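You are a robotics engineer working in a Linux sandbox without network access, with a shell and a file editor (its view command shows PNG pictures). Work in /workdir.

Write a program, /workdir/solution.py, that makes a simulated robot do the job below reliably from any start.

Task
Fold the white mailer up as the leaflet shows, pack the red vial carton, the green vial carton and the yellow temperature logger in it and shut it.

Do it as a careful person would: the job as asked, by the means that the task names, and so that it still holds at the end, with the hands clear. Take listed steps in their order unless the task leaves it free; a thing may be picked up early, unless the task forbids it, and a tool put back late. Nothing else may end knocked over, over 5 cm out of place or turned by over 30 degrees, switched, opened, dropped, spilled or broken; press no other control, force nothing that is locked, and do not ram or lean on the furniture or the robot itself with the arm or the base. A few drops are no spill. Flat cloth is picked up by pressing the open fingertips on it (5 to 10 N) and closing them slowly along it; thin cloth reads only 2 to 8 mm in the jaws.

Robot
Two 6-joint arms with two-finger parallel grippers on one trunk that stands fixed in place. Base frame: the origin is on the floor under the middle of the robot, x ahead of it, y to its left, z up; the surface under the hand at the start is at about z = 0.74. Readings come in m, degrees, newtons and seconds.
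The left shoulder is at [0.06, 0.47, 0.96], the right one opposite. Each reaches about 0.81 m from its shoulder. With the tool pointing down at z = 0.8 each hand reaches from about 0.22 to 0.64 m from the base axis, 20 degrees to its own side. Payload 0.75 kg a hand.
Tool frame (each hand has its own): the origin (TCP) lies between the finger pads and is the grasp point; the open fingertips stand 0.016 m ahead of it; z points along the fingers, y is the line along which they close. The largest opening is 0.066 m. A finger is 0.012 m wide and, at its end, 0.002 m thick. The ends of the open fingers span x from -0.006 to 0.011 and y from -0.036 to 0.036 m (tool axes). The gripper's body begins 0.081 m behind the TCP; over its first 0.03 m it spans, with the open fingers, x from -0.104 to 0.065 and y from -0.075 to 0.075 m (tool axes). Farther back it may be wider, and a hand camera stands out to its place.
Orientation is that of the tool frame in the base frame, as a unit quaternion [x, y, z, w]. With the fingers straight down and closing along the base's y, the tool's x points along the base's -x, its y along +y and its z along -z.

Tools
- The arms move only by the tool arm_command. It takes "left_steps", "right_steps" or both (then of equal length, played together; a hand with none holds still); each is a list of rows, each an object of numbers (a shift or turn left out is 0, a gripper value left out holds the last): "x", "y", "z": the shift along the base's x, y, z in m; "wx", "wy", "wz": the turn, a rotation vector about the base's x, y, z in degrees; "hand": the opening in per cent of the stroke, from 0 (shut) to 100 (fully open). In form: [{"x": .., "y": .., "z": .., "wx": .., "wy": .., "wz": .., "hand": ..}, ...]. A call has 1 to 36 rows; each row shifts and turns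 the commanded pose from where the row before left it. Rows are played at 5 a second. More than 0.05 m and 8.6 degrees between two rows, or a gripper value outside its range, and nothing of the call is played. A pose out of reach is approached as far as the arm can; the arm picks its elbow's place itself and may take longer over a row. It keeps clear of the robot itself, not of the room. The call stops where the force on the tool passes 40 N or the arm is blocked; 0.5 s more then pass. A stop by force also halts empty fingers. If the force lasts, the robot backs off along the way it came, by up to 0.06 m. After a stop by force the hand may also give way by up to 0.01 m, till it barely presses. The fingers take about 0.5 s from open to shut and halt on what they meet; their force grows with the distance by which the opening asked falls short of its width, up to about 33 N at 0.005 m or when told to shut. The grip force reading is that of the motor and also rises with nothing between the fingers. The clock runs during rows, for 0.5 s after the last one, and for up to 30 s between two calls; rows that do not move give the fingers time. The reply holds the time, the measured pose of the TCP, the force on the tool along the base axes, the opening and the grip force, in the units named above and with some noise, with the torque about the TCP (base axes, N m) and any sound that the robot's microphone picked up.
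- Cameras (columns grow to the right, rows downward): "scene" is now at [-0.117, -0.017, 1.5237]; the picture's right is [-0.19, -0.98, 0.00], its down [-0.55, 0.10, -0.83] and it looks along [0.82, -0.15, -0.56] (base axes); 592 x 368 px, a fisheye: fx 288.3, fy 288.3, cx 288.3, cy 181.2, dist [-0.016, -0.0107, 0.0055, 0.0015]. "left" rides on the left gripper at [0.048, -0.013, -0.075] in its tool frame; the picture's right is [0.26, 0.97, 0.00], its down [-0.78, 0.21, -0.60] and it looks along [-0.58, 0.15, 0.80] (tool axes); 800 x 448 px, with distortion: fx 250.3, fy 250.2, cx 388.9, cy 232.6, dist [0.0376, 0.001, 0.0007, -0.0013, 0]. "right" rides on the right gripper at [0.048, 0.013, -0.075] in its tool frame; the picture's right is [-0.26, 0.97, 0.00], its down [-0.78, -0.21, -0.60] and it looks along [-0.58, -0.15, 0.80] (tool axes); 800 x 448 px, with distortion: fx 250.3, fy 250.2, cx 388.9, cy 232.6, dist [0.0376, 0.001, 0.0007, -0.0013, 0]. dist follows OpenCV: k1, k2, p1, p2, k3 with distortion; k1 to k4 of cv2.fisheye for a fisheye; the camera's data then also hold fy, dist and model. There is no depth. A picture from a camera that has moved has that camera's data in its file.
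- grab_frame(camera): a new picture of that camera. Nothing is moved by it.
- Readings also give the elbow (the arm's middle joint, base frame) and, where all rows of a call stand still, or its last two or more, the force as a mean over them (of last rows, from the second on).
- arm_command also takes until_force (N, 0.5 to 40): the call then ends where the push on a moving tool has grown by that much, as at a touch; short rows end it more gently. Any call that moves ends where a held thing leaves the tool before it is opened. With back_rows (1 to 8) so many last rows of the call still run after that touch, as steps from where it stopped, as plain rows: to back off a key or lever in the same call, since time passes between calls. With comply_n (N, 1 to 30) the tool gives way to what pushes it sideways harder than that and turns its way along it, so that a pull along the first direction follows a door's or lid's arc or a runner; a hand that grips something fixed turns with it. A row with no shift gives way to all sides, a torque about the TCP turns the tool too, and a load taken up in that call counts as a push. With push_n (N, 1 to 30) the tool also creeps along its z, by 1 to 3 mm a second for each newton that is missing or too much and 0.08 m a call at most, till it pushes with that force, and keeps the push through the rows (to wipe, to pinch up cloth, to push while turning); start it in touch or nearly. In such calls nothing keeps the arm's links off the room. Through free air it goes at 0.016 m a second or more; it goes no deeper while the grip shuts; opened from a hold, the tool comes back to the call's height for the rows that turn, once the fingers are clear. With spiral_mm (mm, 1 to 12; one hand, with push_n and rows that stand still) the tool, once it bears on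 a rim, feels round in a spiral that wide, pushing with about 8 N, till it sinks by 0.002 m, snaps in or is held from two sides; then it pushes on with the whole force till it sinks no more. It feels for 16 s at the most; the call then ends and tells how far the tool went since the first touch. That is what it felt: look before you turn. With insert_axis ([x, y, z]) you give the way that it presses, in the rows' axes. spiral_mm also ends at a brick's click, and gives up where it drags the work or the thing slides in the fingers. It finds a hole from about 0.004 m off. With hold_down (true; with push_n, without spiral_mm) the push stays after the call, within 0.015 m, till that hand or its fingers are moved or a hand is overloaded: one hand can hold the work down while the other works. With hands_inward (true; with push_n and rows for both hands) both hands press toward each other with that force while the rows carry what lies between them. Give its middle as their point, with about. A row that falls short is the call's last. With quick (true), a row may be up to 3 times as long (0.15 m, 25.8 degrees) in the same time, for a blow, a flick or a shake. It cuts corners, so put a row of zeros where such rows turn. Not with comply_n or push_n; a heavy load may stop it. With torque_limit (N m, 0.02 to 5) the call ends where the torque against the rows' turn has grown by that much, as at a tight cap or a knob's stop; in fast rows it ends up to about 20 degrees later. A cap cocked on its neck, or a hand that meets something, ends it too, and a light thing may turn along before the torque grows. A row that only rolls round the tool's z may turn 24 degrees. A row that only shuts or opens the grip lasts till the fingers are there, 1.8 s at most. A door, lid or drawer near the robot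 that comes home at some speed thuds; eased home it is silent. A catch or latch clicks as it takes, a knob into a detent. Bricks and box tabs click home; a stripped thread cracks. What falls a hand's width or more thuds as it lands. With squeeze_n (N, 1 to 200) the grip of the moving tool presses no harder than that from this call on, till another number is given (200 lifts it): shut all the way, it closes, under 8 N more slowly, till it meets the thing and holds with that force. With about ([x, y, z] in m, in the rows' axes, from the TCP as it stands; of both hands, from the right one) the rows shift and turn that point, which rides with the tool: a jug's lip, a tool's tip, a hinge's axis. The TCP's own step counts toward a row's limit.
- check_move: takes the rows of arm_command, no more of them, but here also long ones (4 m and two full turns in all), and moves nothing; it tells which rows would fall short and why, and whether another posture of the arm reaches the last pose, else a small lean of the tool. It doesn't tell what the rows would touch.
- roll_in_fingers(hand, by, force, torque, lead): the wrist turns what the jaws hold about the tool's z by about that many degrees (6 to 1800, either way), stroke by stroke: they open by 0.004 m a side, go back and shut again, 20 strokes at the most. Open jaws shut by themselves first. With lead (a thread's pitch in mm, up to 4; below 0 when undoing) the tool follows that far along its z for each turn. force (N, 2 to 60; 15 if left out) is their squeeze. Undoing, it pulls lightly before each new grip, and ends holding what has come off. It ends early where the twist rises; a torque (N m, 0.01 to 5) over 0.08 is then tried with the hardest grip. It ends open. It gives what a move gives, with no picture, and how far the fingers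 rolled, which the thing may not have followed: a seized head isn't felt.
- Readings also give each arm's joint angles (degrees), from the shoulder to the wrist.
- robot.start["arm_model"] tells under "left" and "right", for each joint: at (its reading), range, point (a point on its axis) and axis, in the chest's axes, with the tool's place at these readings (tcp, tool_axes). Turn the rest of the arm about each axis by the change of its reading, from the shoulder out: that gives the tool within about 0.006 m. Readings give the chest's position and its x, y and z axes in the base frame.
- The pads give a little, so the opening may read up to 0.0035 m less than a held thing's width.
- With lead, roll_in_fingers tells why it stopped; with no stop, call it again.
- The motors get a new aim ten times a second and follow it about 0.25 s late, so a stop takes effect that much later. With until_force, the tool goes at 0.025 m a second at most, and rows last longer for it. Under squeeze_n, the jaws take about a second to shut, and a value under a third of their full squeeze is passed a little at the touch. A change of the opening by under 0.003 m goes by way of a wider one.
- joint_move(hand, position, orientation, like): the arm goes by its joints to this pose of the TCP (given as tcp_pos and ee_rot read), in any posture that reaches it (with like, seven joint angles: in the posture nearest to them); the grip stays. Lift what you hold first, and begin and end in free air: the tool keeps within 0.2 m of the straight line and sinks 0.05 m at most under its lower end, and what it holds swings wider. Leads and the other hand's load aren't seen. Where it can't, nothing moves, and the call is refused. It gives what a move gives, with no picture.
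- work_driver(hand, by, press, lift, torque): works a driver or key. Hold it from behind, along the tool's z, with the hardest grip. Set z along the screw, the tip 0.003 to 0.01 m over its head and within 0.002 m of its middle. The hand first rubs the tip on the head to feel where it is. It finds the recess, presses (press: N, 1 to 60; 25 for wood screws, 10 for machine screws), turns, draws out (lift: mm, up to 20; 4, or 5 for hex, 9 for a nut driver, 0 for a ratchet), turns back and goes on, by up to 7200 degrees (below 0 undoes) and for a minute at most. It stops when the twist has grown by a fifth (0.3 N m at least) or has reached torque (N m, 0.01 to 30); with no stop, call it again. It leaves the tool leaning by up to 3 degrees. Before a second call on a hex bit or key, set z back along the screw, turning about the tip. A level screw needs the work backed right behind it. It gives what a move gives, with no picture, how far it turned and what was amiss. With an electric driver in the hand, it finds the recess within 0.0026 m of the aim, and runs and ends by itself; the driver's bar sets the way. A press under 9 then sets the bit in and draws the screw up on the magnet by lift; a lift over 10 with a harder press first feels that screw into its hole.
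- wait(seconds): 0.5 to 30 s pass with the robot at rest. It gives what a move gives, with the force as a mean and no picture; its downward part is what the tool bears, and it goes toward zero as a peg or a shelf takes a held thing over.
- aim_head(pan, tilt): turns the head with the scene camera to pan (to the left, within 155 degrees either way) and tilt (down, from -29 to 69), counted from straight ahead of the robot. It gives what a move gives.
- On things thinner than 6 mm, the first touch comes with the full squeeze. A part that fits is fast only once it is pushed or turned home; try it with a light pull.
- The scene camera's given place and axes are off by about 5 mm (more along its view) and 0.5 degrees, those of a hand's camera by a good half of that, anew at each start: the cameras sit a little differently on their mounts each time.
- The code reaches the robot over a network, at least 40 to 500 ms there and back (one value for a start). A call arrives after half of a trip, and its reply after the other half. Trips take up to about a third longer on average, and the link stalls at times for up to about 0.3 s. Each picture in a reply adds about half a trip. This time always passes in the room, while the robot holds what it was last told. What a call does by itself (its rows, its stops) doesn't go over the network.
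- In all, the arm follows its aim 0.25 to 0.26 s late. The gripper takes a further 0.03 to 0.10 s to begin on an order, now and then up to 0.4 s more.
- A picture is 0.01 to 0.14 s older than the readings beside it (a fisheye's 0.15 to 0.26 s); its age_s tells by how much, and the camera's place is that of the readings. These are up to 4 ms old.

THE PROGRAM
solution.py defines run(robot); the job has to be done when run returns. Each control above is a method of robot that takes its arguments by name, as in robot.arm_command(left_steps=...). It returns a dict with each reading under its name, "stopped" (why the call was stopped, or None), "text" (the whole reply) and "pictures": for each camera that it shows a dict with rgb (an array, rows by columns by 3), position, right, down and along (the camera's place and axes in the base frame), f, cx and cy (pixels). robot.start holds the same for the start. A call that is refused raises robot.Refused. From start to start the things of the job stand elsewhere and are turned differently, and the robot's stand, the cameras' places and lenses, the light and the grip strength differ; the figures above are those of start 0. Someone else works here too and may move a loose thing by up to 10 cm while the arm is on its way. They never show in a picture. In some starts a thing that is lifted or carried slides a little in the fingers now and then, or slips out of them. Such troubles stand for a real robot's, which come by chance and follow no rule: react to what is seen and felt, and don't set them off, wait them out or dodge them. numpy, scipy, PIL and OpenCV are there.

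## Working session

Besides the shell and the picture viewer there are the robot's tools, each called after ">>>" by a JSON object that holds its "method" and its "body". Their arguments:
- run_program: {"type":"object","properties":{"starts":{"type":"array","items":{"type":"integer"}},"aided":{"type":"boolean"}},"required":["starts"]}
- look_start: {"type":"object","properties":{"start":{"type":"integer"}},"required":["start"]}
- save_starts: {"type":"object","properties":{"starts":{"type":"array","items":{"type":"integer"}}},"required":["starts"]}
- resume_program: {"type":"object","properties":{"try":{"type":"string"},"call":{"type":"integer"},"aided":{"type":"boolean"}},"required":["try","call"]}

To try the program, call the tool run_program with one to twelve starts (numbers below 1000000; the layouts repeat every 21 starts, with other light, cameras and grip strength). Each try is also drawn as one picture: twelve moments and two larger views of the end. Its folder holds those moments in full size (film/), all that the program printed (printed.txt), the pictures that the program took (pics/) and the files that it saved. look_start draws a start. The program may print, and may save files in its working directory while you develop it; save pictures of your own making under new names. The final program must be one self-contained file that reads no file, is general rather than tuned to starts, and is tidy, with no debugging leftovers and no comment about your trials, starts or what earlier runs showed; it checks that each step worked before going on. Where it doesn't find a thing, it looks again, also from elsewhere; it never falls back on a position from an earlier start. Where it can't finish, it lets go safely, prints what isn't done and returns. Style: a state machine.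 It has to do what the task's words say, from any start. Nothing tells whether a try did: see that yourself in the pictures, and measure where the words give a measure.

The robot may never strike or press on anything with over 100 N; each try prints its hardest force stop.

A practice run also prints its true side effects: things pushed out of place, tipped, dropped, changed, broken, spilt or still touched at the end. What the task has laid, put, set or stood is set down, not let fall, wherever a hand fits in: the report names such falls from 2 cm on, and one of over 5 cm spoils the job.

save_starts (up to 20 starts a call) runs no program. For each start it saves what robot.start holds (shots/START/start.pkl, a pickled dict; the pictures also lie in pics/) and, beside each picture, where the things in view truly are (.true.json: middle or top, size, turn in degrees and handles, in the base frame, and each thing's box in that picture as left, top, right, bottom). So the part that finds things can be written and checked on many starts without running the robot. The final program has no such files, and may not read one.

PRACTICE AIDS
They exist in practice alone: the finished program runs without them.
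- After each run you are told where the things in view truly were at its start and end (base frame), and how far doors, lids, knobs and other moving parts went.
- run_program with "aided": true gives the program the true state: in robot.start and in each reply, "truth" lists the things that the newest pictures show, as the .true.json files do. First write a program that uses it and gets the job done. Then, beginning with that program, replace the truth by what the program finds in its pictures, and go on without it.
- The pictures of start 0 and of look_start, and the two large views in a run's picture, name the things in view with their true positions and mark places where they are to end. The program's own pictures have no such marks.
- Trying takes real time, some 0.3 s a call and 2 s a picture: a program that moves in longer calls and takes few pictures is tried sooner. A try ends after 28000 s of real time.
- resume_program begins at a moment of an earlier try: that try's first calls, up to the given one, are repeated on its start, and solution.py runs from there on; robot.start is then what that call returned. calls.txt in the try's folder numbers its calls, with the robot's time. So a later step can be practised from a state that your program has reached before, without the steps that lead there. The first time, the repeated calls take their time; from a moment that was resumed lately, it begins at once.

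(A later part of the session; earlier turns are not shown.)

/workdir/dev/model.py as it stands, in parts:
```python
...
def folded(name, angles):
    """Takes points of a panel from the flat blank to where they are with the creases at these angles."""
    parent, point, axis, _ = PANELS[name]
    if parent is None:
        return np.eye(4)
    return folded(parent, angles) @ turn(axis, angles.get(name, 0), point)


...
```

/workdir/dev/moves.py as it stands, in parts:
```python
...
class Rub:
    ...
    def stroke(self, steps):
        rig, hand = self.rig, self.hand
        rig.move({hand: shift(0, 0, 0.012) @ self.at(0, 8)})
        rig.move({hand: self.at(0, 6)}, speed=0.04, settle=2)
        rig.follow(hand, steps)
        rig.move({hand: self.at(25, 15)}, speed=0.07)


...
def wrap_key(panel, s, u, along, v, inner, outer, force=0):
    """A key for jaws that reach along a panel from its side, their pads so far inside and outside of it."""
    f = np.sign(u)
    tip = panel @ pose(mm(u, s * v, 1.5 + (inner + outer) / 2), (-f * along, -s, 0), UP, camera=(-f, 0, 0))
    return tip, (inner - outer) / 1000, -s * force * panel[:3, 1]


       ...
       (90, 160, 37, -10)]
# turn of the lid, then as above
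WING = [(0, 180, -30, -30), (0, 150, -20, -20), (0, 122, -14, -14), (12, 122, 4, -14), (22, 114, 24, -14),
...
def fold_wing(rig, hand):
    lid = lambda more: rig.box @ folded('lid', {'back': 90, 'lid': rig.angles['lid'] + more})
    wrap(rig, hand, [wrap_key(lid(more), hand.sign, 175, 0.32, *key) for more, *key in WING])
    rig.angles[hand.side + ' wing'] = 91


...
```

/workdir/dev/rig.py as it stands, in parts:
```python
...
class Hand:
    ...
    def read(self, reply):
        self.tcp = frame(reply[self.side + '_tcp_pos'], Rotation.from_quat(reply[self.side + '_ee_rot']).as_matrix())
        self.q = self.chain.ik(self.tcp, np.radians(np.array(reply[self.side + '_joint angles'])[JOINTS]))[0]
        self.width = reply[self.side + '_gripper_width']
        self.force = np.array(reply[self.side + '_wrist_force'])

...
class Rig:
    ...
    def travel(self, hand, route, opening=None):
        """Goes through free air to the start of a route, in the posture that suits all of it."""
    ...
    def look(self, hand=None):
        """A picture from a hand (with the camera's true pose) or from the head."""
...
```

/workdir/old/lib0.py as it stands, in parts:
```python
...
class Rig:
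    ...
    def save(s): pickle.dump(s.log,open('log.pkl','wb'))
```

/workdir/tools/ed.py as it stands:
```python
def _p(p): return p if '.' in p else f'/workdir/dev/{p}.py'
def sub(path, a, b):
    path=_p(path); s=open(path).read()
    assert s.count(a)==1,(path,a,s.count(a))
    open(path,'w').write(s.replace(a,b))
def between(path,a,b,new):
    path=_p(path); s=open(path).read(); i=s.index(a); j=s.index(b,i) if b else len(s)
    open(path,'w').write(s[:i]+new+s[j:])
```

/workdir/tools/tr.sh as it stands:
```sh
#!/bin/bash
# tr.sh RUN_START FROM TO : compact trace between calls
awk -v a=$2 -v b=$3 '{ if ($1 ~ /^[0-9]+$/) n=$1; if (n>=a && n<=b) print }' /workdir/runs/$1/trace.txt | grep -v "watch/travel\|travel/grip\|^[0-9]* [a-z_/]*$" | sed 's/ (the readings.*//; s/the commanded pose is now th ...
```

View /workdir/runs/084_start0/film.png

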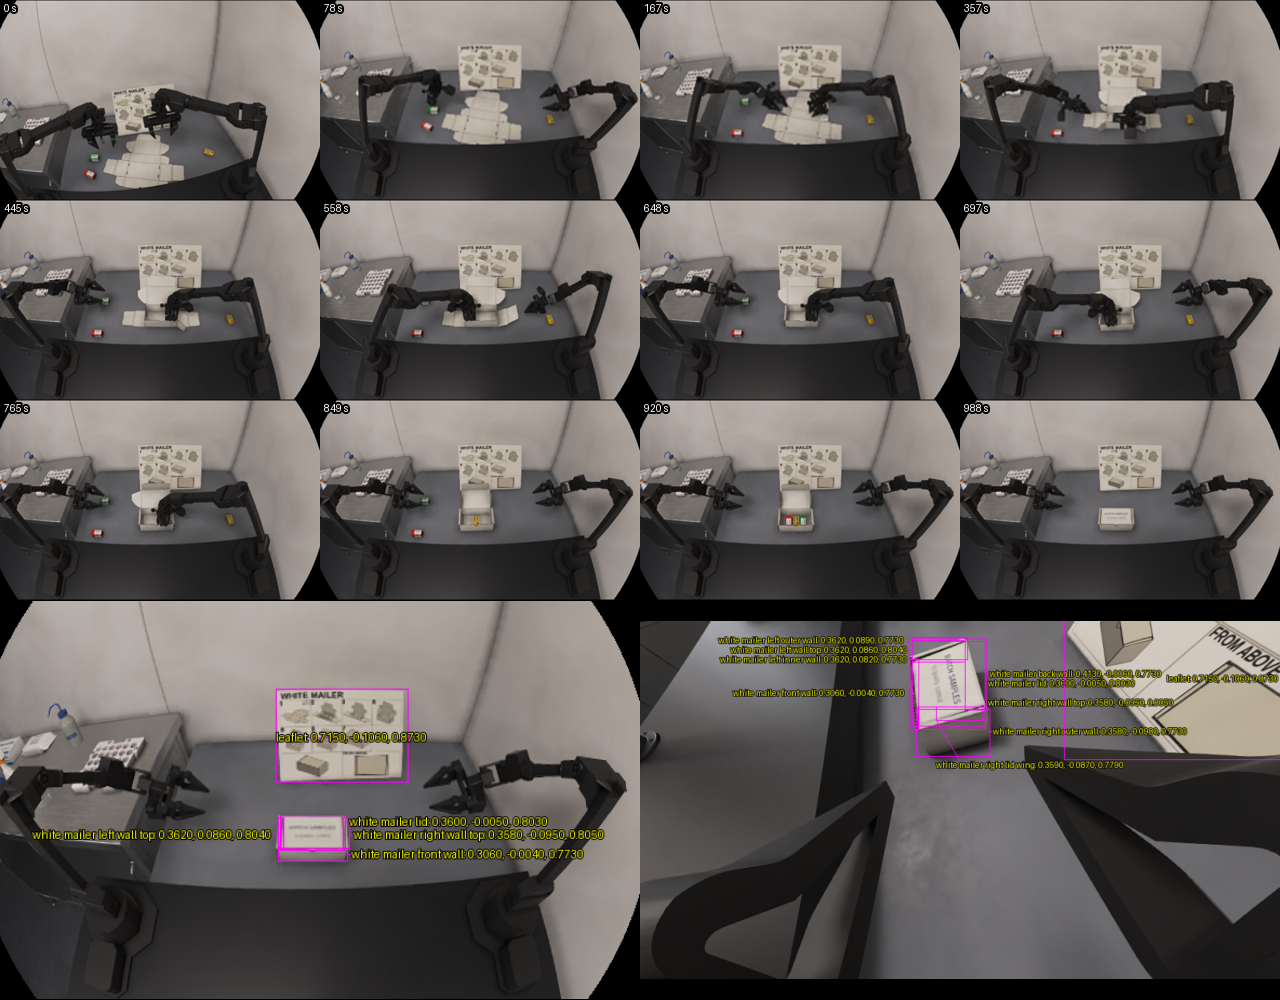

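```bash
cd /workdir && tools/tr.sh 084_start10 512 538 220 | head -40; echo ......; tools/tr.sh 084_start10 793 900 220 | grep -v "back_off\|inspect" | head -60; tail -5 runs/084_start10/printed.txt
```

```text
513 release/leave_inside L -1,41,4 off -1,-1,-3 F 3,-5,-4 w39.8
514 leave_inside/grip L -1,41,4 off -1,-0,-3 F 8,-10,-5 w29.5 R 11,-289,201 off -1,-0,1 F 6,1,-4 w65.9
516 leave_inside/let_go L -1,69,118 off -1,3,-7 F 2,-3,-6 w29.5
  #41 q0.93 box 384,-42,-2 moved 0,2,0  ERR 5,-1,-0.1 
523 lower/travel R -3,-43,161 off -14,248,-38 F -9,-10,-1 w29.9
524 lower/travel L -12,287,199 off -1,0,2 F 8,-2,-6 w65.8 R 0,-38,87 off 3,5,-74 F 3,2,4 w29.9
525 stand_inside/lower R -2,-25,8 off -2,0,-2 F 3,2,4 w29.9
526 lower/settle R -1,-27,7 off -1,-2,-3 F -1,-1,-5 w29.9
527 stand_inside/grip R -1,-28,8 off -1,-3,-2 F -1,1,-6 w51.0
528 stand_inside/grip R -1,-28,8 off -1,-3,-2 F 4,4,-5 w40.0
529 take_hold/stand_inside R 0,-28,7 off 0,-3,2 F -10,-12,28 w39.8
  #42 q0.96 box 384,-42,-2 moved -0,0,0  ERR 5,0,-0.0 
532 come/travel L -5,216,91 off 6,-71,-106 F -10,8,3 w65.8
533 lock_side/rub_side L -3,201,16 off -3,1,-1 F -9,7,3 w65.8
534 lock_side/rub_side L -1,199,5 off -1,1,-0 F -9,9,8 w65.7
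535 rub_side/settle L -1,198,5 off -1,1,-1 F -9,10,9 w65.8
536 rub_side/settle L 2,196,5 off 2,-1,-0 F -8,7,5 w65.8
<537> lock_side/rub_side stopped in row 9 (right hand): the force on the tool passed its limit at 40 N
537 lock_side/rub_side L -3,151,92 off -3,-0,-4 F 0,0,1 w65.8 R 1,-27,7 off 1,-2,2 F 1,1,5 w39.8 Ltop=5 Linner=4 Louter=4
!! stopped in row 9 (right hand): the force on the tool passed its limit at 40 N
== left side @537 t704
......
795 hold_ridge/travel L -20,122,338 off -16,-135,138 F 2,-0,-4 w24.8
796 hold_ridge/travel L -21,122,115 off -1,-1,-222 F 4,0,4 w24.8
797 shut/hold_ridge L -23,76,71 off -1,-0,-0 F -7,5,7 w24.8
798 shut/hold_ridge L -23,75,69 off -1,-1,0 F -3,3,18 w24.9 Ltop=85 Linner=95
  #69 q0.90 box 363,-8,-1 moved -0,1,-0  ERR 5,-0,-0.1 Ltop:-30 Linner:-42 Rtop:-13 Rinner:+13
802 catch_tuck/travel L -23,74,69 off -1,-1,0 F -1,-0,17 w24.9 R 79,-358,136 off 73,-66,-67 F -10,-1,1 w45.2
803 catch_tuck/travel L -23,74,69 off -1,-1,0 F -1,1,18 w24.9 R 207,-407,161 off 128,-49,25 F -11,-2,1 w45.2
804 catch_tuck/travel R 354,-272,366 off 147,135,206 F -14,-3,0 w45.2 Ltop=89 Linner=91
805 catch_tuck/travel R 181,-83,310 off -173,188,-57 F -22,-8,-6 w45.2
806 catch_tuck/travel R 175,-1,180 off -6,82,-130 F 5,3,4 w45.2
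807 shut/catch_tuck R 169,-0,144 off 2,-1,-5 F 2,1,4 w45.2
808 catch_tuck/settle R 167,0,140 off -0,-1,-9 F 18,8,-2 w45.0 lid=-51 tuck=62
809 shut/catch_tuck R 18,4,154 off 1,1,0 F 11,9,-2 w52.1 Ltop=92 Linner=89 lid=21 tuck=79
810 shut/catch_tuck R 12,8,140 off -3,-0,1 F -11,-9,5 w41.4 tuck=116
811 shut/leave_ridge L -22,73,69 off -0,-2,-0 F -2,2,6 w24.6 R 12,8,140 off -2,-0,-0 F -10,-9,5 w41.4
812 shut/leave_ridge L -23,74,69 off -1,-1,-3 F 8,-6,-10 w24.7
813 shut/leave_ridge L -26,135,90 off 1,-1,-2 F 8,-4,-9 w24.6 [white 362,-8,1,-91,0] [red 358,36,19,0,0] [green 358,-49,19,177,0] [yellow 366,-10,12,0,0] lid=22
  #70 q0.94 box 383,-10,-2 moved 19,-1,-1 lid=34 tuck=92 ERR 5,-2,-0.3 Ltop:-36 Linner:-36 Rtop:-13 Rinner:+13
== shut @818 t1084
  #71 q0.90 box 380,-20,-3 moved -2,-11,-1 lid=9 tuck=33 Louter=87 Lwing=86 Router=90 Rwing=90 ERR 5,-3,-0.2 Ltop:-12 Linner:+13 Rtop:-13 Rinner:+13 Lwing:-4 tuck:-32
830 hold_ridge/travel L 52,260,353 off 82,-10,143 F 1,1,-6 w25.8
831 hold_ridge/travel L -20,124,113 off -72,-137,-240 F 3,-0,4 w25.8
832 shut/hold_ridge L -23,76,69 off -1,0,-2 F -8,6,6 w25.8 R 18,-279,201 off -2,-1,1 F 5,1,-5 w65.9
833 hold_ridge/settle L -22,75,70 off -0,-1,-1 F -7,4,5 w25.8
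834 hold_ridge/settle L -22,77,69 off -0,1,-2 F 2,-1,-7 w25.6
835 shut/hold_ridge L -22,77,69 off -0,1,-0 F -6,2,17 w25.6
  #72 q0.91 box 380,-19,-4 moved 0,1,-0  ERR 6,-2,-0.5 Ltop:-13 Linner:+12 Rtop:-13 tuck:-31
839 catch_tuck/travel L -23,76,68 off -0,1,-1 F -4,2,18 w25.6 R 59,11,224 off 38,290,24 F -10,-9,0 w39.9
840 shut/catch_tuck R 55,15,195 off 2,1,-2 F 3,1,4 w39.9
841 catch_tuck/settle R 52,14,189 off -1,-0,-9 F 13,9,-2 w39.9 Ltop=95 Linner=86
842 shut/catch_tuck R 19,6,154 off 2,2,0 F 4,2,7 w49.4 lid=20 tuck=84
843 shut/catch_tuck R 10,7,140 off -4,-0,0 F -11,-9,5 w39.5 lid=22 Lwing=93 tuck=116
844 shut/leave_ridge L -20,75,70 off 2,-1,1 F 2,-2,4 w25.3 R 14,7,139 off -1,-1,-1 F -9,-7,5 w41.1 [white 378,-18,1,-93,0] [red 376,26,19,-2,0] [green 373,-60,19,174,0] [yellow 382,-22,12,-2,0]
845 shut/leave_ridge L -21,75,69 off 2,0,-3 F 11,-5,-7 w25.4 [yellow 384,-22,12,-2,0] Lwing=91
846 shut/leave_ridge L -26,133,91 off 1,-2,-1 F 9,-6,-9 w25.3 R 14,7,139 off -1,-1,-1 F -8,-6,5 w41.4
  #73 q0.93 box 385,-20,-3 moved 5,-0,0 lid=24 tuck=114 ERR 5,-3,-0.1 Ltop:-14 Linner:+14 Rtop:-13 Rinner:+13 Lwing:-4
== shut @851 t1129
@216 left side: stopped in row 9 (right hand): the force on the tool passed its limit at 40 N
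@537 red carton: the left hand cannot reach the red vial carton
@756 shut: the left hand cannot reach its work
@818 shut: the left hand cannot reach its work
@851 END shut 851 back=91 Rbe=90 Router=90 Ltop=94 Linner=86 Rtop=93 Louter=90 Rwing=89 lid=22 Lfe=90 front=90 Rinner=87 Lbe=90 Lwing=90 Rfe=90 tuck=115 cpu 64
```

```bash
cd /workdir && awk '$1>=812 && $1<=826 && $1 ~ /^[0-9]+$/' runs/084_start10/trace.txt | cut -c1-220; for s in 0 1 2 3 4 8; do echo "-- $s"; grep -A7 "shut/leave_ridge" runs/084_start$s/trace.txt | grep "watch\|#" | cut -c1-200; done
```

```text
812 shut/leave_ridge L -23,74,69 off -1,-1,-3 F 8,-6,-10 w24.7
813 shut/leave_ridge L -26,135,90 off 1,-1,-2 F 8,-4,-9 w24.6 [white 362,-8,1,-91,0] [red 358,36,19,0,0] [green 358,-49,19,177,0] [yellow 366,-10,12,0,0] lid=22
814 watch/travel L 55,281,239 off 82,145,147 F 12,-0,-3 w24.6 R 14,8,140 off -1,0,-0 F -5,-5,4 w41.0 [white 377,-7,1,-92,0] [red 375,36,19,-1,0] [green 374,-49,19,176,0] [yellow 382,-11,12,-1,0] lid=33 tuck=94
815 watch/travel L -0,260,211 off -55,-21,-28 F 2,0,4 w24.6 R 14,8,140 off -1,0,-0 F -6,-5,4 w41.0
816 travel/grip L -1,259,210 off -1,-0,-0 F -4,-1,0 w65.6
819 back_off/resume L -27,260,210 off -1,0,-1 F -1,1,-2 w65.6
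820 back_off/resume
821 back_off/grip tuck=85
822 recover/back_off R -2,-48,178 off 1,-0,-5 F 10,9,-5 w55.0 [white 375,-17,1,-93,0] [red 373,26,19,-3,0] [green 370,-59,19,174,0] [yellow 379,-21,12,-2,0] lid=14 tuck=65
823 recover/back_off R -4,-50,207 off -1,-2,-5 F -3,-0,-8 w54.9 lid=7
824 watch/travel L -27,261,210 off 0,0,-0 F 0,0,-2 w65.6 R 12,-289,200 off 16,-241,-12 F 11,1,-5 w54.9
825 travel/grip L -27,261,210 off 0,0,-0 F 1,0,-1 w65.6 R 11,-289,200 off -1,-0,0 F 10,0,-3 w65.9
-- 0
695 watch/travel L -122,265,215 off -95,129,123 F 0,-2,-8 w24.7 R 14,9,140 off -0,1,-0 F -5,-4,4 w41.2
696 watch/travel L -4,257,209 off 118,-8,-5 F 1,-1,4 w24.7
  #62 q0.90 box 361,-5,-1 moved 3,2,-1 lid=20 tuck=111 ERR 3,-5,-1.2 Ltop:-13 Linner:+14 Rtop:-7 Rinner:+8 Lwing:+5
-- 1
707 watch/travel L 47,255,277 off 74,118,185 F 9,-4,-3 w24.8
708 watch/travel L 2,261,210 off -45,6,-67 F 1,-2,4 w24.8
  #61 q0.92 box 368,-11,-0 moved 7,1,-0 lid=25 tuck=110 ERR 2,-3,-0.2 Ltop:-14 Linner:+15 Rtop:-11 Rinner:+12
-- 2
768 watch/travel L -121,269,214 off -92,132,122 F 0,-1,-6 w24.8
769 watch/travel L -3,261,209 off 117,-8,-5 F 1,0,5 w24.8
  #69 q0.92 box 367,-8,-0 moved 4,3,-0 lid=22 tuck=108 ERR 4,-3,-0.6 Ltop:-38 Rtop:-37 Rinner:-35 Lwing:+6
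-- 3
759 watch/travel L 6,260,276 off 32,123,184 F 1,-2,-6 w24.5 R 14,8,139 off -1,1,-0 F -6,-4,5 w41.0 [white 352,-13,1,-91,0] [yellow 355,-15,12,0,0]
760 watch/travel L 2,258,210 off -5,-1,-66 F 1,-0,4 w24.5
  #67 q0.92 box 358,-7,-1 moved 3,2,-1 lid=21 tuck=109 ERR 6,6,0.0 Rtop:-8 Rinner:+9 Linner:+10 Ltop:-10
-- 4
734 watch/travel L -34,137,311 off -7,1,219 F -0,0,-6 w24.5 R 15,8,141 off 0,-0,1 F -5,-5,6 w41.1
735 watch/travel L -0,263,208 off 33,126,-102 F 1,0,3 w24.5 [white 357,-13,1,-91,0]
  #66 q0.92 box 357,-13,-0 moved 2,0,-1 lid=23 tuck=110 ERR 0,1,0.5 Linner:+14 Ltop:-13 Rtop:-11 Rinner:+12 Lwing:+5
-- 8
762 watch/travel L -67,205,268 off -41,69,176 F 8,-4,-1 w24.9
763 watch/travel L 9,266,207 off 76,61,-61 F -9,-1,1 w24.9
  #68 q0.92 box 360,-16,2 moved 5,0,-1 lid=22 tuck=107 ERR 8,-6,-0.6 Rtop:-6 Rinner:+7 Linner:+14 Ltop:-13 Lwing:+4
```

```bash
cd /workdir && grep -n "^==" runs/084_start7/trace.txt | tail -8; N=$(grep "^== right wing" runs/084_start7/trace.txt | head -1 | sed 's/.*@\([0-9]*\).*/\1/'); tools/tr.sh 084_start7 $N $((N+32)) 200; echo; N=$(grep "^== right wing" runs/084_start0/trace.txt | head -1 | sed 's/.*@\([0-9]*\).*/\1/'); tools/tr.sh 084_start0 $((N+14)) $((N+29)) 200; for s in 0 1 2 3 4 5 6 7 8 9 10; do grep -h "wing=" runs/084_start$s/trace.txt | grep "#" | grep " lid=" | grep -v tuck= | head -2 | cut -c1-110; done
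```

```text
358:== right side @391 t529
416:== left side @454 t608
462:== set sides @504 t675
490:== right wing @537 t714
518:== right wing @566 t766
544:== right wing @594 t809
571:== right wing @623 t852
618:== right wing @676 t928
539 lower/travel L -2,259,269 off -2,-0,67 F -1,-1,-7 w22.3
540 lower/travel L -13,23,81 off -12,-236,-188 F -7,12,2 w22.3
541 hold/lower L -10,5,5 off -0,-0,-1 F -2,4,9 w22.2
  #45 q0.94 box 362,-11,-0 moved -1,-2,0  ERR 5,-5,-0.0 Linner:+5 Ltop:-4 Rtop:-7 Rinner:+7
546 fold_tuck/travel L -9,7,4 off 0,-0,-1 F -3,4,22 w22.2 R 157,-109,150 off 153,180,-52 F -14,-4,4 w29.5
547 crease_lid/fold_tuck R 148,-58,144 off -1,-0,-6 F -14,-6,3 w29.5
548 fold_tuck/settle R 148,-57,145 off -1,1,-4 F 12,5,-4 w29.5
549 pinch/grip R 147,-58,146 off -1,0,-3 F -2,1,-0 w1.9 tuck=-2
550 crease_lid/fold_tuck R 111,-57,143 off 1,1,3 F 4,2,7 w1.9 Rwing=-7 lid=-41 tuck=119
551 crease_lid/fold_tuck L -9,6,4 off -0,-0,-1 F 0,2,24 w22.2 R 126,-58,154 off -1,0,-2 F -10,-2,4 w1.9 Rwing=-1 lid=-44 tuck=53
552 fold_tuck/grip R 126,-58,154 off -2,0,-2 F -1,0,1 w29.8
553 crease_lid/fold_tuck R 125,-106,165 off -1,-0,-6 F 11,6,-6 w29.8
  #46 q0.94 box 361,-11,-0 moved -1,0,-0 tuck=47 lid=-44 ERR 4,-5,-0.1 Linner:+5 Ltop:-4 Rtop:-6 Rinner:+7
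559 wrap/travel R 112,-182,79 off 111,108,-123 F -10,-2,6 w0.0
560 fold_wing/wrap R 102,-122,90 off -2,-0,-7 F -2,-1,-6 w0.0
561 fold_wing/wrap L -7,9,4 off 2,2,-1 F 5,-2,26 w22.1 R 98,-60,104 off 4,-2,-2 F -6,-2,4 w3.2 [white 360,-2,1,-86,0] Rwing=7 lid=-39
562 fold_wing/wrap R 81,-160,112 off -1,-0,-5 F 11,3,-7 w55.3 Rwing=18
  #47 q0.94 box 364,-7,4 moved 3,4,4 Rwing=17 lid=-38 ERR 4,-6,-0.1 Linner:+5 Ltop:-4 Rtop:-6 Rinner:+7
!! the right wing panel stands at 17 degrees
== right wing @566 t766
569 back_off/grip L -10,5,5 off -0,-0,1 F 2,-1,0 w36.5 R -23,-293,202 off 0,-0,0 F -1,1,-2 w66.0

522 crease_lid/fold_tuck R 109,-56,140 off -1,2,0 F 3,3,6 w1.8 Rwing=-3 lid=-42 tuck=122
523 crease_lid/fold_tuck R 127,-57,154 off -1,1,-3 F -10,-3,4 w1.8 Rwing=-1 lid=-45 tuck=57
524 fold_tuck/grip R 127,-58,151 off -1,-0,-5 F -10,-5,3 w29.8
525 crease_lid/fold_tuck R 124,-106,164 off -1,0,-6 F 12,5,-6 w29.8
  #43 q0.93 box 363,-11,0 moved -0,0,0 tuck=48 lid=-48 ERR 3,-6,-0.5 Linner:+5 Rtop:-7 Rinner:+8
531 wrap/travel R 114,-182,74 off 116,107,-127 F -12,-2,6 w0.0
532 fold_wing/wrap R 105,-122,85 off -1,-0,-8 F -2,-2,-6 w0.0
533 fold_wing/wrap R 94,-54,102 off -3,4,-1 F -10,0,5 w6.1 Rwing=172
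534 fold_wing/wrap R 85,-161,109 off -2,-1,-6 F 11,3,-8 w55.7 Rwing=90
  #44 q0.94 box 362,-11,0 moved -1,-0,-0 Rwing=93 lid=-46 ERR 2,-6,-0.6 Linner:+5 Rtop:-7 Rinner:+8
== left wing @538 t744
  #44 q0.94 box 362,-11,0 moved -1,-0,-0 Rwing=93 lid=-46 ERR 2,-6,-0.6 Linner:+5 Rtop:-7 Rinner:+8
  #47 q0.90 box 361,-9,0 moved -1,0,0 Lwing=94 lid=-46 ERR 2,-4,-1.0 Linner:+5 Rtop:-7 Rinner:+8
  #46 q0.92 box 364,-14,-0 moved 0,0,1 Rwing=92 lid=-47 ERR 1,-6,0.2 Ltop:-7 Linner:+8 Rtop:-11 Rinner:+12
  #49 q0.86 box 365,-9,0 moved 0,-0,-0 Lwing=91 lid=-48 ERR 1,-2,0.7 Ltop:-7 Linner:+8 Rtop:-11 Rinner:+12
  #51 q0.93 box 366,-12,-0 moved -0,-1,-0 Rwing=93 lid=-46 ERR 5,-3,-0.7 Ltop:-14 Linner:+15 Rtop:-13 Rinner:+
  #54 q0.91 box 365,-13,0 moved -0,-2,0 Lwing=96 lid=-46 ERR 4,-3,-0.7 Ltop:-14 Linner:+15 Rtop:-13 Rinner:+13
  #51 q0.92 box 358,-12,0 moved -1,-0,-1 Rwing=93 lid=-54 ERR 6,4,0.7 Rtop:-8 Rinner:+9 lid:-5
  #54 q0.93 box 357,-7,0 moved -0,1,1 Lwing=94 lid=-53 ERR 6,7,0.5 Rtop:-8 Rinner:+9 lid:-5
  #48 q0.95 box 361,-13,-0 moved 0,-0,-0 Rwing=90 lid=-47 ERR 1,2,0.2 Linner:+11 Ltop:-10 Rtop:-11 Rinner:+12
  #51 q0.93 box 361,-12,0 moved -0,-1,-0 Lwing=99 lid=-48 ERR 0,1,0.7 Linner:+11 Ltop:-10 Rtop:-11 Rinner:+12
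  #45 q0.94 box 363,-14,0 moved -1,-1,-1 Rwing=91 lid=-50 ERR 7,-4,-0.4 Rtop:-14 Rinner:+14
  #48 q0.92 box 366,-11,0 moved 0,-0,-0 Lwing=95 lid=-50 ERR 7,-3,0.4 Rtop:-14 Rinner:+14
  #44 q0.90 box 369,-14,-1 moved -0,-0,-0 Rwing=102 lid=-48 ERR 5,0,-0.4 Ltop:-15 Linner:+15 Rinner:+14 Rtop:-
  #47 q0.90 box 369,-10,-0 moved -0,-1,0 Lwing=94 lid=-47 ERR 4,1,-0.2 Ltop:-15 Linner:+15 Rinner:+13 Rtop:-13
  #47 q0.94 box 364,-7,4 moved 3,4,4 Rwing=17 lid=-38 ERR 4,-6,-0.1 Linner:+5 Ltop:-4 Rtop:-6 Rinner:+7
  #50 q0.89 box 368,-2,7 moved 4,4,4 Rwing=19 lid=-36 ERR 5,-6,-0.1 Linner:+5 Ltop:-4 Rtop:-6 Rinner:+7
  #50 q0.94 box 359,-12,-0 moved -1,-1,-1 Rwing=91 lid=-50 ERR 8,-7,-0.4 Rtop:-6 Rinner:+7 Linner:+4
  #53 q0.92 box 359,-11,0 moved -0,1,0 Lwing=96 lid=-51 ERR 8,-5,-0.6 Rtop:-6 Rinner:+7 Linner:+4
  #46 q0.92 box 361,-13,-0 moved 0,-0,-0 Rwing=91 lid=-47 ERR 4,-0,-0.1 Rtop:-7 Rinner:+8 Linner:+11 Ltop:-11
  #49 q0.90 box 360,-10,0 moved -0,-1,-0 Lwing=89 lid=-49 ERR 3,1,0.4 Rtop:-7 Rinner:+8 Linner:+11 Ltop:-11
  #52 q0.95 box 364,-14,-1 moved -0,-0,0 Rwing=90 lid=-50 ERR 5,-3,-0.2 Rtop:-13 Rinner:+13
  #55 q0.93 box 368,-8,-1 moved 0,-0,-0 Lwing=87 lid=-51 ERR 5,-2,-0.1 Rtop:-13 Rinner:+13
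```

```bash
cd /workdir && sed -n 1,60p dev/model.py; sed -n 120,200p dev/debug.py; cat tools/build.py; ls *.py tests 2>/dev/null | head -30
```

```text
# ---------------------------------------------------------------- the mailer
# Its frame: origin on the table under the middle of the floor, x toward the lid, y left, z up.

CARD = 0.003
TABLE = 0.74
FACING = {'back': 1, 'front': -1}


def mirrored(half):
    return half + [(u, -v) for u, v in reversed(half)]


def build_panels():
    """name -> (parent, a point of the crease, its axis, outline), all as on the flat blank."""
    table = {'floor': (None, (0, 0), (1, 0), mirrored([(-54, 93), (54, 93)])),
             'front': ('floor', (-54, 0), (0, 1), mirrored([(-117, 90), (-54, 90)])),
             'back': ('floor', (54, 0), (0, -1), mirrored([(54, 90), (117, 90)])),
             'lid': ('back', (117, 0), (0, -1), mirrored([(117, 82), (221.5, 82)])),
             'tuck': ('lid', (221.5, 0), (0, -1),
                      mirrored([(221.5, 77.5), (258, 77.5), (268, 75), (275.5, 67), (277.5, 58)]))}
    ear = [(57, 90), (57, 135), (61, 139), (99.5, 139), (113.5, 114), (115, 90)]
    for s, side in ((1, 'left'), (-1, 'right')):
        for name, parent, v, shape in (
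                ('front ear', 'front', 90, [(-u, v) for u, v in reversed(ear)]),
                ('back ear', 'back', 90, ear),
                ('outer', 'floor', 93.2, [(-55, 93.2), (-55, 156.3), (55, 156.3), (55, 93.2)]),
                ('top', side + ' outer', 156.3, [(-51, 156.3), (-51, 163.1), (51, 163.1), (51, 156.3)]),
                ('inner', side + ' top', 163.1, [(-51, 163.1), (-48, 224), (48, 224), (51, 163.1)]),
                ('wing', 'lid', 82, [(120, 82), (125, 98), (135, 111), (148, 124), (164, 135.5), (196, 135.5),
                                     (215, 82)])):
            table[side + ' ' + name] = (parent, (0, s * v), (s, 0), [(a, s * b) for a, b in shape[::s]])
    return {name: (parent, np.r_[np.array(point) / 1000, CARD / 2], np.r_[axis, 0.0], np.array(shape) / 1000)
            for name, (parent, point, axis, shape) in table.items()}


PANELS = build_panels()
CREASES = list(PANELS)[1:]


def folded(name, angles):
    """Takes points of a panel from the flat blank to where they are with the creases at these angles."""
    parent, point, axis, _ = PANELS[name]
    if parent is None:
        return np.eye(4)
    return folded(parent, angles) @ turn(axis, angles.get(name, 0), point)


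def panel_grid(outline, spacing):
    """Points spread over a flat panel and round its rim."""
    low, high = outline.min(0), outline.max(0)
    grid = np.stack(np.meshgrid(*map(np.arange, low + spacing / 2, high, [spacing] * 2)), -1).reshape(-1, 2)
    inner = [p for p in grid if cv2.pointPolygonTest(np.float32(outline), tuple(p), False) > 0]
    rim = sample_edges([(a, b, 0) for a, b in zip(outline, np.roll(outline, -1, 0))], spacing)[0]
    points = np.vstack([outline, rim, *inner])
    return np.c_[points, np.full(len(points), CARD / 2)]


GRIDS = {name: panel_grid(panel[3], 0.012) for name, panel in PANELS.items()}
        s = f"  #{len(LOG) - 1} q{q:.2f} box {I(rig.box[:2, 3] * 1e3)},{yaw_of(rig.box):.0f} moved {I(d[:2, 3] * 1e3)},{yaw_of(d):.0f} " + ' '.join(f'{short(n)}={rig.angles[n]:.0f}' for n in loose)
        if B is not None:
            d = inv(B) @ rig.box
            s += f" ERR {I(d[:2, 3] * 1e3)},{yaw_of(d):.1f} " + ' '.join(f'{short(n)}:{rig.angles[n] - a:+.0f}' for n, a in ang.items() if abs(rig.angles[n] - a) > 4)
        note(s)


def sight_item(rig, item, hand):
    looks, before = [], item.pose
    def spy(h=None): looks.append(Rig.look(rig, h)); return looks[-1]
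    rig.look = spy
    try: sure = _sight_item(rig, item, hand)
    finally:
        del rig.look
        entry(rig, 'item', looks, item=item.name)
    d = inv(true_item(item)) @ item.pose if item.name in TRUTH else np.eye(4)
    note(f'  #{len(LOG) - 1} item {item.name[:5]} sure={sure} moved {gap(before, item.pose)[0] * 1e3:.0f} ERR {I(d[:2, 3] * 1e3)},{(yaw_of(d) + 90) % 180 - 90:.0f}')
    return sure


def calibrate(hands, seen, box):
    out = _calibrate(hands, seen, box)
    note(f'  # calibrate {len(seen)} misfit {out[1]:.2f}')
    return out


def place_across(rig, item, view):
    v = _place_across(rig, item, view)
    note(f'  # across {item.name[:5]} {v}')
    return v


def trouble_init(s, *a):
    _Trouble(s, *a)
    if 'cannot reach its work' not in a[0]: note(f'!! {a[0]}')
Trouble.__init__ = trouble_init


class _P(pickle.Pickler):
    def persistent_id(s, o):
        if isinstance(o, type) and o.__module__ == Rig.__module__: return o.__name__
        if isinstance(o, Counted): return 'ROBOT'
    def reducer_override(s, o):
        if isinstance(o, View): return (int, ())
        if type(o).__module__ == Rig.__module__ and not isinstance(o, (type, Counted)): return (object.__new__, (type(o),), o.__dict__)
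        return NotImplemented


class Stop(BaseException): pass


def enter(rig, name, troubled):
    STATE[0] = name
    rig.reply = {k: v for k, v in rig.reply.items() if k != 'pictures'}
    with open(f'ck_{rig.robot.n}.pkl', 'wb') as f: _P(f).dump((rig.robot.n, rig, name, TRUTH, troubled))
    note(f"== {name} @{rig.robot.n} t{rig.reply['time']:.0f}")
    if troubled: print(f'@{rig.robot.n}', end=' '); TROUBLES.append(name)
    if name == STOP_AT or len(TROUBLES) > MOST: raise Stop


def run(robot):
    c, rig = Counted(robot), None
    try:
        if RESUME is None:
            rig, index, troubled = Rig(c), 0, False
            for t in robot.start.get('truth') or []: TRUTH[t['name'].replace('white mailer ', '')] = dict(t, n=0)
        else:
            class U(pickle.Unpickler):
                def persistent_load(s, n): return c if n == 'ROBOT' else globals()[n]
            c.n, rig, name, truth, troubled = U(io.BytesIO(base64.b64decode(RESUME))).load()
            TRUTH.update(truth)
            index = [s[0] for s in states(rig)].index(name)
        work(rig, index, troubled)
    except Stop: pass
    except Exception: print(_tb.format_exc()[-900:])
    finally:
        print('END', STATE[0], c.n, ' '.join(f"{short(NAMES[n])}={t['now']:.0f}" for n, t in TRUTH.items() if n in NAMES and 'now' in t), f'cpu {_time.process_time():.0f}')
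        open('trace.txt', 'w').write('\n'.join(TRACE) + '\n')
        pickle.dump(dict(log=LOG, rows=ROWS, errors={s: h.error for s, h in rig.hands.items()}, arm=robot.start.get('arm_model')), open('log.pkl', 'wb'))
import sys,base64,os
os.chdir('/workdir')
# build.py [final] [cheat] [stop=NAME] [runs/X/ck_N.pkl]
a=sys.argv[1:]
src=''.join(open(f'dev/{f}.py').read() for f in open('dev/parts.txt').read().split()+([] if 'final' in a else ['debug']))
if 'cheat' not in a: src=src.replace('CHEAT = True','CHEAT = False')
for x in a:
    if x.endswith('.pkl'): src=src.replace('RESUME = None','RESUME = %r'%base64.b64encode(open(x,'rb').read()).decode())
    if x.startswith('stop='): src=src.replace('STOP_AT = None','STOP_AT = %r'%x[5:])
    if x.endswith('.py'): src+=open(x).read()
open('solution.py','w').write(src); compile(src,'s','exec')
solution.py
```

```bash
cd /workdir && mkdir -p t && cat > t/wing1.py <<'E'

def wrap(rig, hand, keys):
    rig.travel(hand, [key[0] for key in keys], 0)
    rig.stroke(hand, keys[1:3], speed=0.08)
    for k in keys[3:12]:
        rig.stroke(hand, [k])
        rig.look(rig.right); rig.look()
    raise Stop
E
python3 tools/build.py runs/084_start7/ck_537.pkl t/wing1.py; ls runs | tail -3
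```

```text
084_start7
084_start8
084_start9
```

>>> {"method": "resume_program", "body": {"try": "084_start7", "call": 537, "aided": true}}

```text
start 7: the program ran to its end; ended at 765 s after 51 calls; force stops 0; side effects: mailer is still touched; mailer right dust is still touched; picture: runs/085_start7/film.png
truly, at the start (base frame, m): white mailer middle [0.334, -0.002, 0.741], turned -116.0 degrees; red vial carton middle [0.332, 0.228, 0.756], turned -109.0 degrees; white mailer inside top [0.338, -0.004, 0.743], turned -116.0 degrees; green vial carton middle [0.523, 0.23, 0.756], turned -52.0 degrees; yellow temperature logger middle [0.251, -0.326, 0.749], turned -82.0 degrees; white mailer right back ear middle [0.36, -0.141, 0.741], turned to 0.0 degrees (shut 90.0, open 0.0); white mailer right lid wing middle [0.441, -0.171, 0.741], turned to 0.0 degrees (shut 90.0, open 0.0); white mailer left inner wall middle [0.42, 0.172, 0.741], turned to 0.0 degrees (shut 90.0, open 0.0); white mailer left wall top middle [0.405, 0.142, 0.741], turned to 0.0 degrees (shut 90.0, open 0.0); white mailer right outer wall middle [0.279, -0.114, 0.741], turned to -0.0 degrees (shut 90.0, open 0.0); white mailer right wall top middle [0.264, -0.146, 0.741], turned to 0.0 degrees (shut 90.0, open 0.0); white mailer right inner wall middle [0.249, -0.176, 0.741], turned to 0.0 degrees (shut 90.0, open 0.0); white mailer back wall middle [0.411, -0.04, 0.741], turned to -0.0 degrees (shut 90.0, open 0.0); white mailer left outer wall middle [0.389, 0.11, 0.741], turned to -0.0 degrees (shut 90.0, open 0.0); white mailer left front ear middle [0.309, 0.137, 0.741], turned to -0.0 degrees (shut 90.0, open 0.0); white mailer lid middle [0.487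, -0.076, 0.741], turned to -0.0 degrees (shut 90.0, open 0.0)
truly, at the end (base frame, m): white mailer middle [0.363, 0.002, 0.741], turned -82.0 degrees; red vial carton middle [0.253, 0.311, 0.756], turned 180.0 degrees; white mailer inside top [0.367, 0.003, 0.743], turned -82.0 degrees; green vial carton middle [0.525, 0.312, 0.756], turned -1.0 degrees; yellow temperature logger middle [0.257, -0.402, 0.749], turned -1.0 degrees; white mailer right lid wing middle [0.445, -0.07, 0.859], turned to 88.2 degrees (shut 90.0, open 0.0); white mailer front wall middle [0.31, -0.005, 0.773], turned to 91.1 degrees (shut 90.0, open 0.0); white mailer back wall middle [0.416, 0.01, 0.773], turned to 91.2 degrees (shut 90.0, open 0.0); white mailer left inner wall middle [0.351, 0.088, 0.774], turned to 95.4 degrees (shut 90.0, open 0.0); white mailer left front ear middle [0.321, 0.087, 0.771], turned to 89.5 degrees (shut 90.0, open 0.0); white mailer left outer wall middle [0.35, 0.095, 0.773], turned to 89.6 degrees (shut 90.0, open 0.0); white mailer left back ear middle [0.38, 0.096, 0.771], turned to 89.5 degrees (shut 90.0, open 0.0); white mailer left wall top middle [0.35, 0.091, 0.805], turned to 84.0 degrees (shut 90.0, open 0.0); white mailer right wall top middle [0.376, -0.087, 0.805], turned to 86.4 degrees (shut 90.0, open 0.0); white mailer right back ear middle [0.405, -0.083, 0.771], turned to 89.5 degrees (shut 90.0, open 0.0); white mailer right inner wall middle [0.375, -0.083, 0.774], turned to 93.0 degrees (shut 90.0, open 0.0)
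truly, parts that move: white mailer right back ear turns from 90 (shut) to 0 (open) degrees: 0 at the start, -75.5 to 172 on the way, 89.5 at the end; white mailer right lid wing turns from 90 (shut) to 0 (open) degrees: 0 at the start, -9.1 to 96.6 on the way, 88.2 at the end; white mailer left inner wall turns from 90 (shut) to 0 (open) degrees: 0 at the start, 0 to 109.9 on the way, 95.4 at the end; white mailer left wall top turns from 90 (shut) to 0 (open) degrees: 0 at the start, -0.1 to 98.3 on the way, 84 at the end; white mailer right outer wall turns from 90 (shut) to 0 (open) degrees: -0 at the start, -2.7 to 90.4 on the way, 89.6 at the end; white mailer right wall top turns from 90 (shut) to 0 (open) degrees: 0 at the start, -0.1 to 98.1 on the way, 86.4 at the end; white mailer right inner wall turns from 90 (shut) to 0 (open) degrees: 0 at the start, 0 to 110.2 on the way, 93 at the end; white mailer back wall turns from 90 (shut) to 0 (open) degrees: -0 at the start, -0 to 162.1 on the way, 91.2 at the end
END right wing 588 Rbe=90 Rwing=88 Linner=95 Ltop=84 Router=90 Rtop=86 Rinner=93 back=91 Louter=90 Lfe=90 lid=-46 tuck=53 Rfe=90 front=91 Lbe=90 Lwing=4 cpu 3
```

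```bash
cd /workdir && tools/tr.sh 085_start7 557 590 200; ls runs/085_start7/pics | tail -30 | tr '\n' ' '
```

```text
560 wrap/travel R 113,-182,80 off 111,108,-121 F -11,-2,5 w0.0
561 fold_wing/wrap R 103,-123,90 off -1,-1,-7 F -2,-2,-6 w0.0
562 fold_wing/wrap R 89,-123,104 off 1,-1,-7 F 12,3,-8 w17.8 Rwing=15
565 fold_wing/wrap L -10,7,4 off -1,1,-1 F 1,-3,16 w22.1 R 73,-117,114 off 2,-3,-6 F 12,2,-8 w37.2 Rwing=48
568 fold_wing/wrap R 67,-102,118 off 2,-2,-5 F 9,1,-6 w50.4 Rwing=71
571 fold_wing/wrap L -10,8,5 off -1,1,-0 F 2,-2,15 w22.1 R 70,-82,121 off 2,-2,-2 F -9,-10,4 w50.7 Rwing=90 lid=-38
574 fold_wing/wrap L -7,11,4 off 2,5,-1 F 2,2,17 w22.2 R 86,-70,122 off 8,-4,2 F -6,-14,5 w50.7 [white 361,-1,1,-85,0] Rwing=94 lid=-43
577 fold_wing/wrap L -5,12,4 off 3,6,-1 F 3,3,19 w22.2 R 96,-62,120 off 10,-5,5 F -7,-14,8 w35.5 [white 363,2,1,-82,0] Rwing=96
580 fold_wing/wrap R 100,-62,112 off 10,-6,3 F -8,-9,8 w18.9 lid=-46
583 fold_wing/wrap R 99,-63,105 off 5,-5,-1 F -9,-7,6 w0.0 Rwing=90
586 fold_wing/wrap Rwing=88
620_scene.json 620_scene.png 622_right.json 622_right.png 623_scene.json 623_scene.png 625_right.json 625_right.png 626_scene.json 626_scene.png 628_right.json 628_right.png 629_scene.json 629_scene.png 631_right.json 631_right.png 632_scene.json 632_scene.png 634_right.json 634_right.png 635_scene.json 635_scene.png 637_right.json 637_right.png 638_scene.json 638_scene.png 640_right.json 640_right.png 641_scene.json 641_scene.png 
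```

```bash
cd /workdir && python3 - <<'E'
from PIL import Image
ns=[622,625,628,631,634,637]
import glob
ims=[Image.open(f'runs/085_start7/pics/{n}_right.png').crop((150,60,650,400)).resize((450,306)) for n in ns]
W=Image.new('RGB',(1350,612))
for i,m in enumerate(ims): W.paste(m,(450*(i%3),306*(i//3)))
W.save('v/a.png')
E
```

```text
(no output)
```

View /workdir/v/a.png

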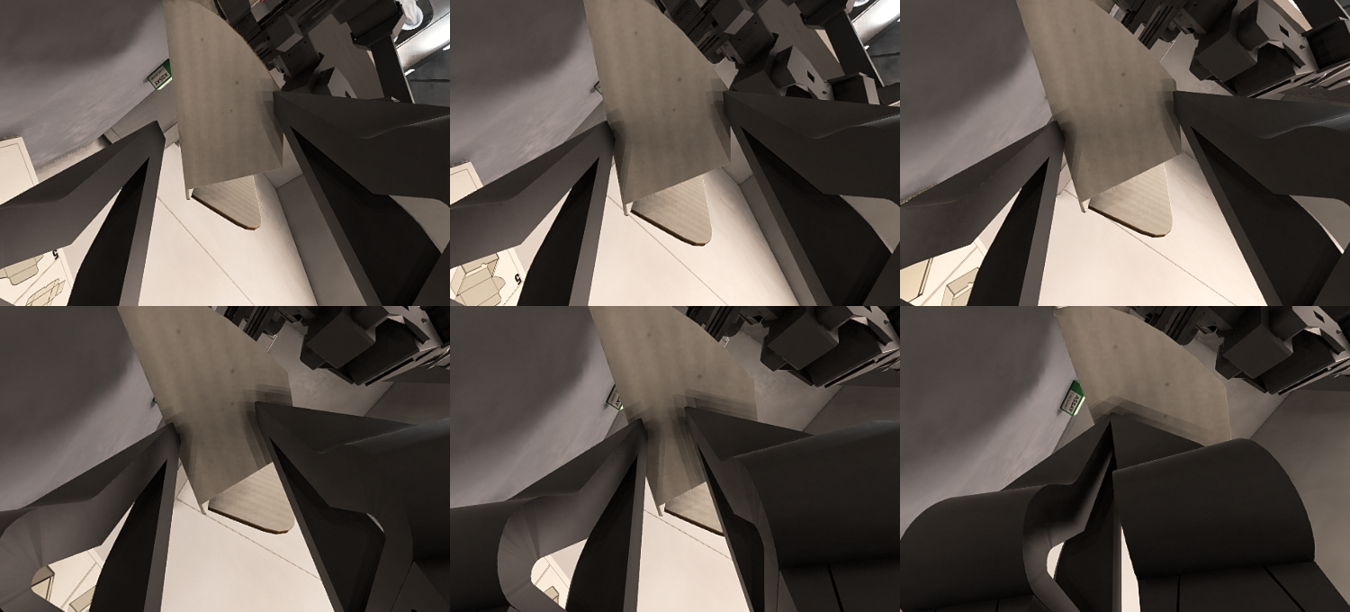

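```bash
cd /workdir && python3 - <<'E'
exec(open('/workdir/tools/ed.py').read())
between('moves','# turn of the lid, then as above','def wrap(rig', '''# v, inner pad, outer pad and push
WING = [(180, -30, -30), (150, -20, -20), (122, -14, -14), (119, 24, -14), (111, 35, -16), (98, 43, -16),
        (80, 44, -16, 3), (66, 40, -14, 6), (57, 30, -10, 6), (56, 14, -6, 2), (58, 0, 0), (58, 0, 0), (62, 26, 0),
        (72, 44, -2), (78, 50, -2), (100, 50, -4), (160, 45, -12)]


''')
sub('moves','''    lid = lambda more: rig.box @ folded('lid', {'back': 90, 'lid': rig.angles['lid'] + more})
    wrap(rig, hand, [wrap_key(lid(more), hand.sign, 175, 0.32, *key) for more, *key in WING])''','''    lid = rig.box @ folded('lid', {'back': 90, 'lid': rig.angles['lid']})
    wrap(rig, hand, [wrap_key(lid, hand.sign, 176, 0.32, *key) for key in WING])''')
E
sed -n '/^# v, inner pad/,/^def fold_ear/p' dev/moves.py | head -12
grep "^==" runs/084_start11/trace.txt | tr '\n' ' '; echo; grep -n "front=\|back=" runs/084_start11/trace.txt | grep -v "#" | sed 's/ off [-0-9,]* F [-0-9,]*//g' | awk -F: '{print $2}' | cut -c1-170 | sed -n '8,50p'
```

```text
# v, inner pad, outer pad and push
WING = [(180, -30, -30), (150, -20, -20), (122, -14, -14), (119, 24, -14), (111, 35, -16), (98, 43, -16),
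        (80, 44, -16, 3), (66, 40, -14, 6), (57, 30, -10, 6), (56, 14, -6, 2), (58, 0, 0), (58, 0, 0), (62, 26, 0),
        (72, 44, -2), (78, 50, -2), (100, 50, -4), (160, 45, -12)]


def wrap(rig, hand, keys):
    rig.travel(hand, [key[0] for key in keys], 0)
    rig.stroke(hand, keys[1:3], speed=0.08)
    rig.stroke(hand, keys[3:12])
    rig.stroke(hand, keys[12:], speed=0.07)

== survey @0 t0 == back wall @19 t28 == lid back @175 t232 == front wall @226 t305 == left ears @287 t391 == right ears @339 t473 == right side @378 t540 == right side @444 t636 == right side @494 t710 == right side @546 t786 == right side @595 t858 
165 raise_wall/press_wall R 90,-18,71 w19.8 back=97
192 watch/travel L -30,288,200 w0.0 R -23,-146,50 w0.0 back=95
213 lid_back/bend_lid_back L 106,89,65 w2.3 lid=-96 back=90 Lwing=24
214 lid_back/bend_lid_back L 88,89,102 w2.3 lid=-51 back=93 Lwing=18
215 bend_lid_back/grip L 86,89,100 w40.3 back=89 Lwing=3
230 lower/settle R -82,-34,5 w29.8 back=87
262 raise_wall/lay_wall_over L -21,99,31 w2.4 R 11,-149,5 w30.0 [white 355,-37,1,-96,0] Lfe=-35 front=145 Rfe=-11
263 lay_wall_over/let_go L -20,99,30 w2.5 R 11,-149,6 w30.1 front=147 Rfe=-21
264 lay_wall_over/let_go L -19,99,29 w2.3 R 11,-170,102 w29.8 Lfe=-37 front=149 Rfe=-28
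270 raise_wall/press_wall L -19,98,28 w2.3 R -16,-16,29 w20.4 Lfe=-39 front=151 Rfe=-35
272 press_wall/grip L -19,97,26 w20.1 R -15,-17,26 w19.5 Lfe=-48 front=154 Rfe=-48
273 raise_wall/press_wall L -17,167,96 w20.1 R -13,-17,24 w18.6 [white 357,-37,1,-96,0] Lfe=-58 front=157 Rfe=-58
274 raise_wall/press_wall L -18,169,97 w20.1 R -11,-17,21 w18.6 Lfe=-70 front=161 Rfe=-70
275 raise_wall/press_wall R -11,-17,19 w18.8 Lfe=-76 front=163 Rfe=-76
277 raise_wall/press_wall L -19,169,97 w20.1 R -40,-16,49 w20.2 [white 369,-40,1,-93,0] back=85 Lfe=-40 front=101 Rfe=-40
278 raise_wall/press_wall R -92,-15,71 w20.2 front=96
313 stand_inside/grip R -2,-27,6 w50.4 front=92
322 fold_ear/wrap L -52,64,31 w5.3 [white 381,-40,1,-93,0] Lfe=172 front=90
323 fold_ear/wrap L -36,159,89 w46.6 Lfe=90 front=92
334 fold_ear/wrap L 44,160,87 w45.9 R -1,-27,4 w50.5 [white 380,-38,1,-92,0] back=89 Lbe=90 Lwing=3
355 stand_inside/grip L -1,37,7 w51.3 [white 385,-42,1,-92,0] back=87 front=83
373 fold_ear/wrap L -7,42,6 w51.3 R 45,-160,89 w45.5 Rwing=1 Rbe=90 back=90
391 stand_inside/lower L -1,39,7 w29.5 R 11,-292,201 w65.3 back=89
393 stand_inside/grip L -3,38,7 w51.5 [white 393,-43,1,-92,0] front=81
394 stand_inside/grip L -2,38,8 w40.3 [white 391,-43,1,-92,0] back=87
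429 lock_side/roll_side R -2,-79,10 w35.2 Router=88 Rtop=59 Rinner=98 front=83
460 stand_inside/grip [white 399,-47,1,-94,0] back=86
509 stand_inside/grip [white 408,-50,1,-96,0] front=81
517 lock_side/roll_side L -6,39,7 w39.7 R -3,-80,27 w32.9 Router=88 Rtop=53 Rinner=97 front=83
521 lock_side/roll_side R -1,-90,8 w8.7 back=84 Router=90 Rtop=62 Rinner=118
```

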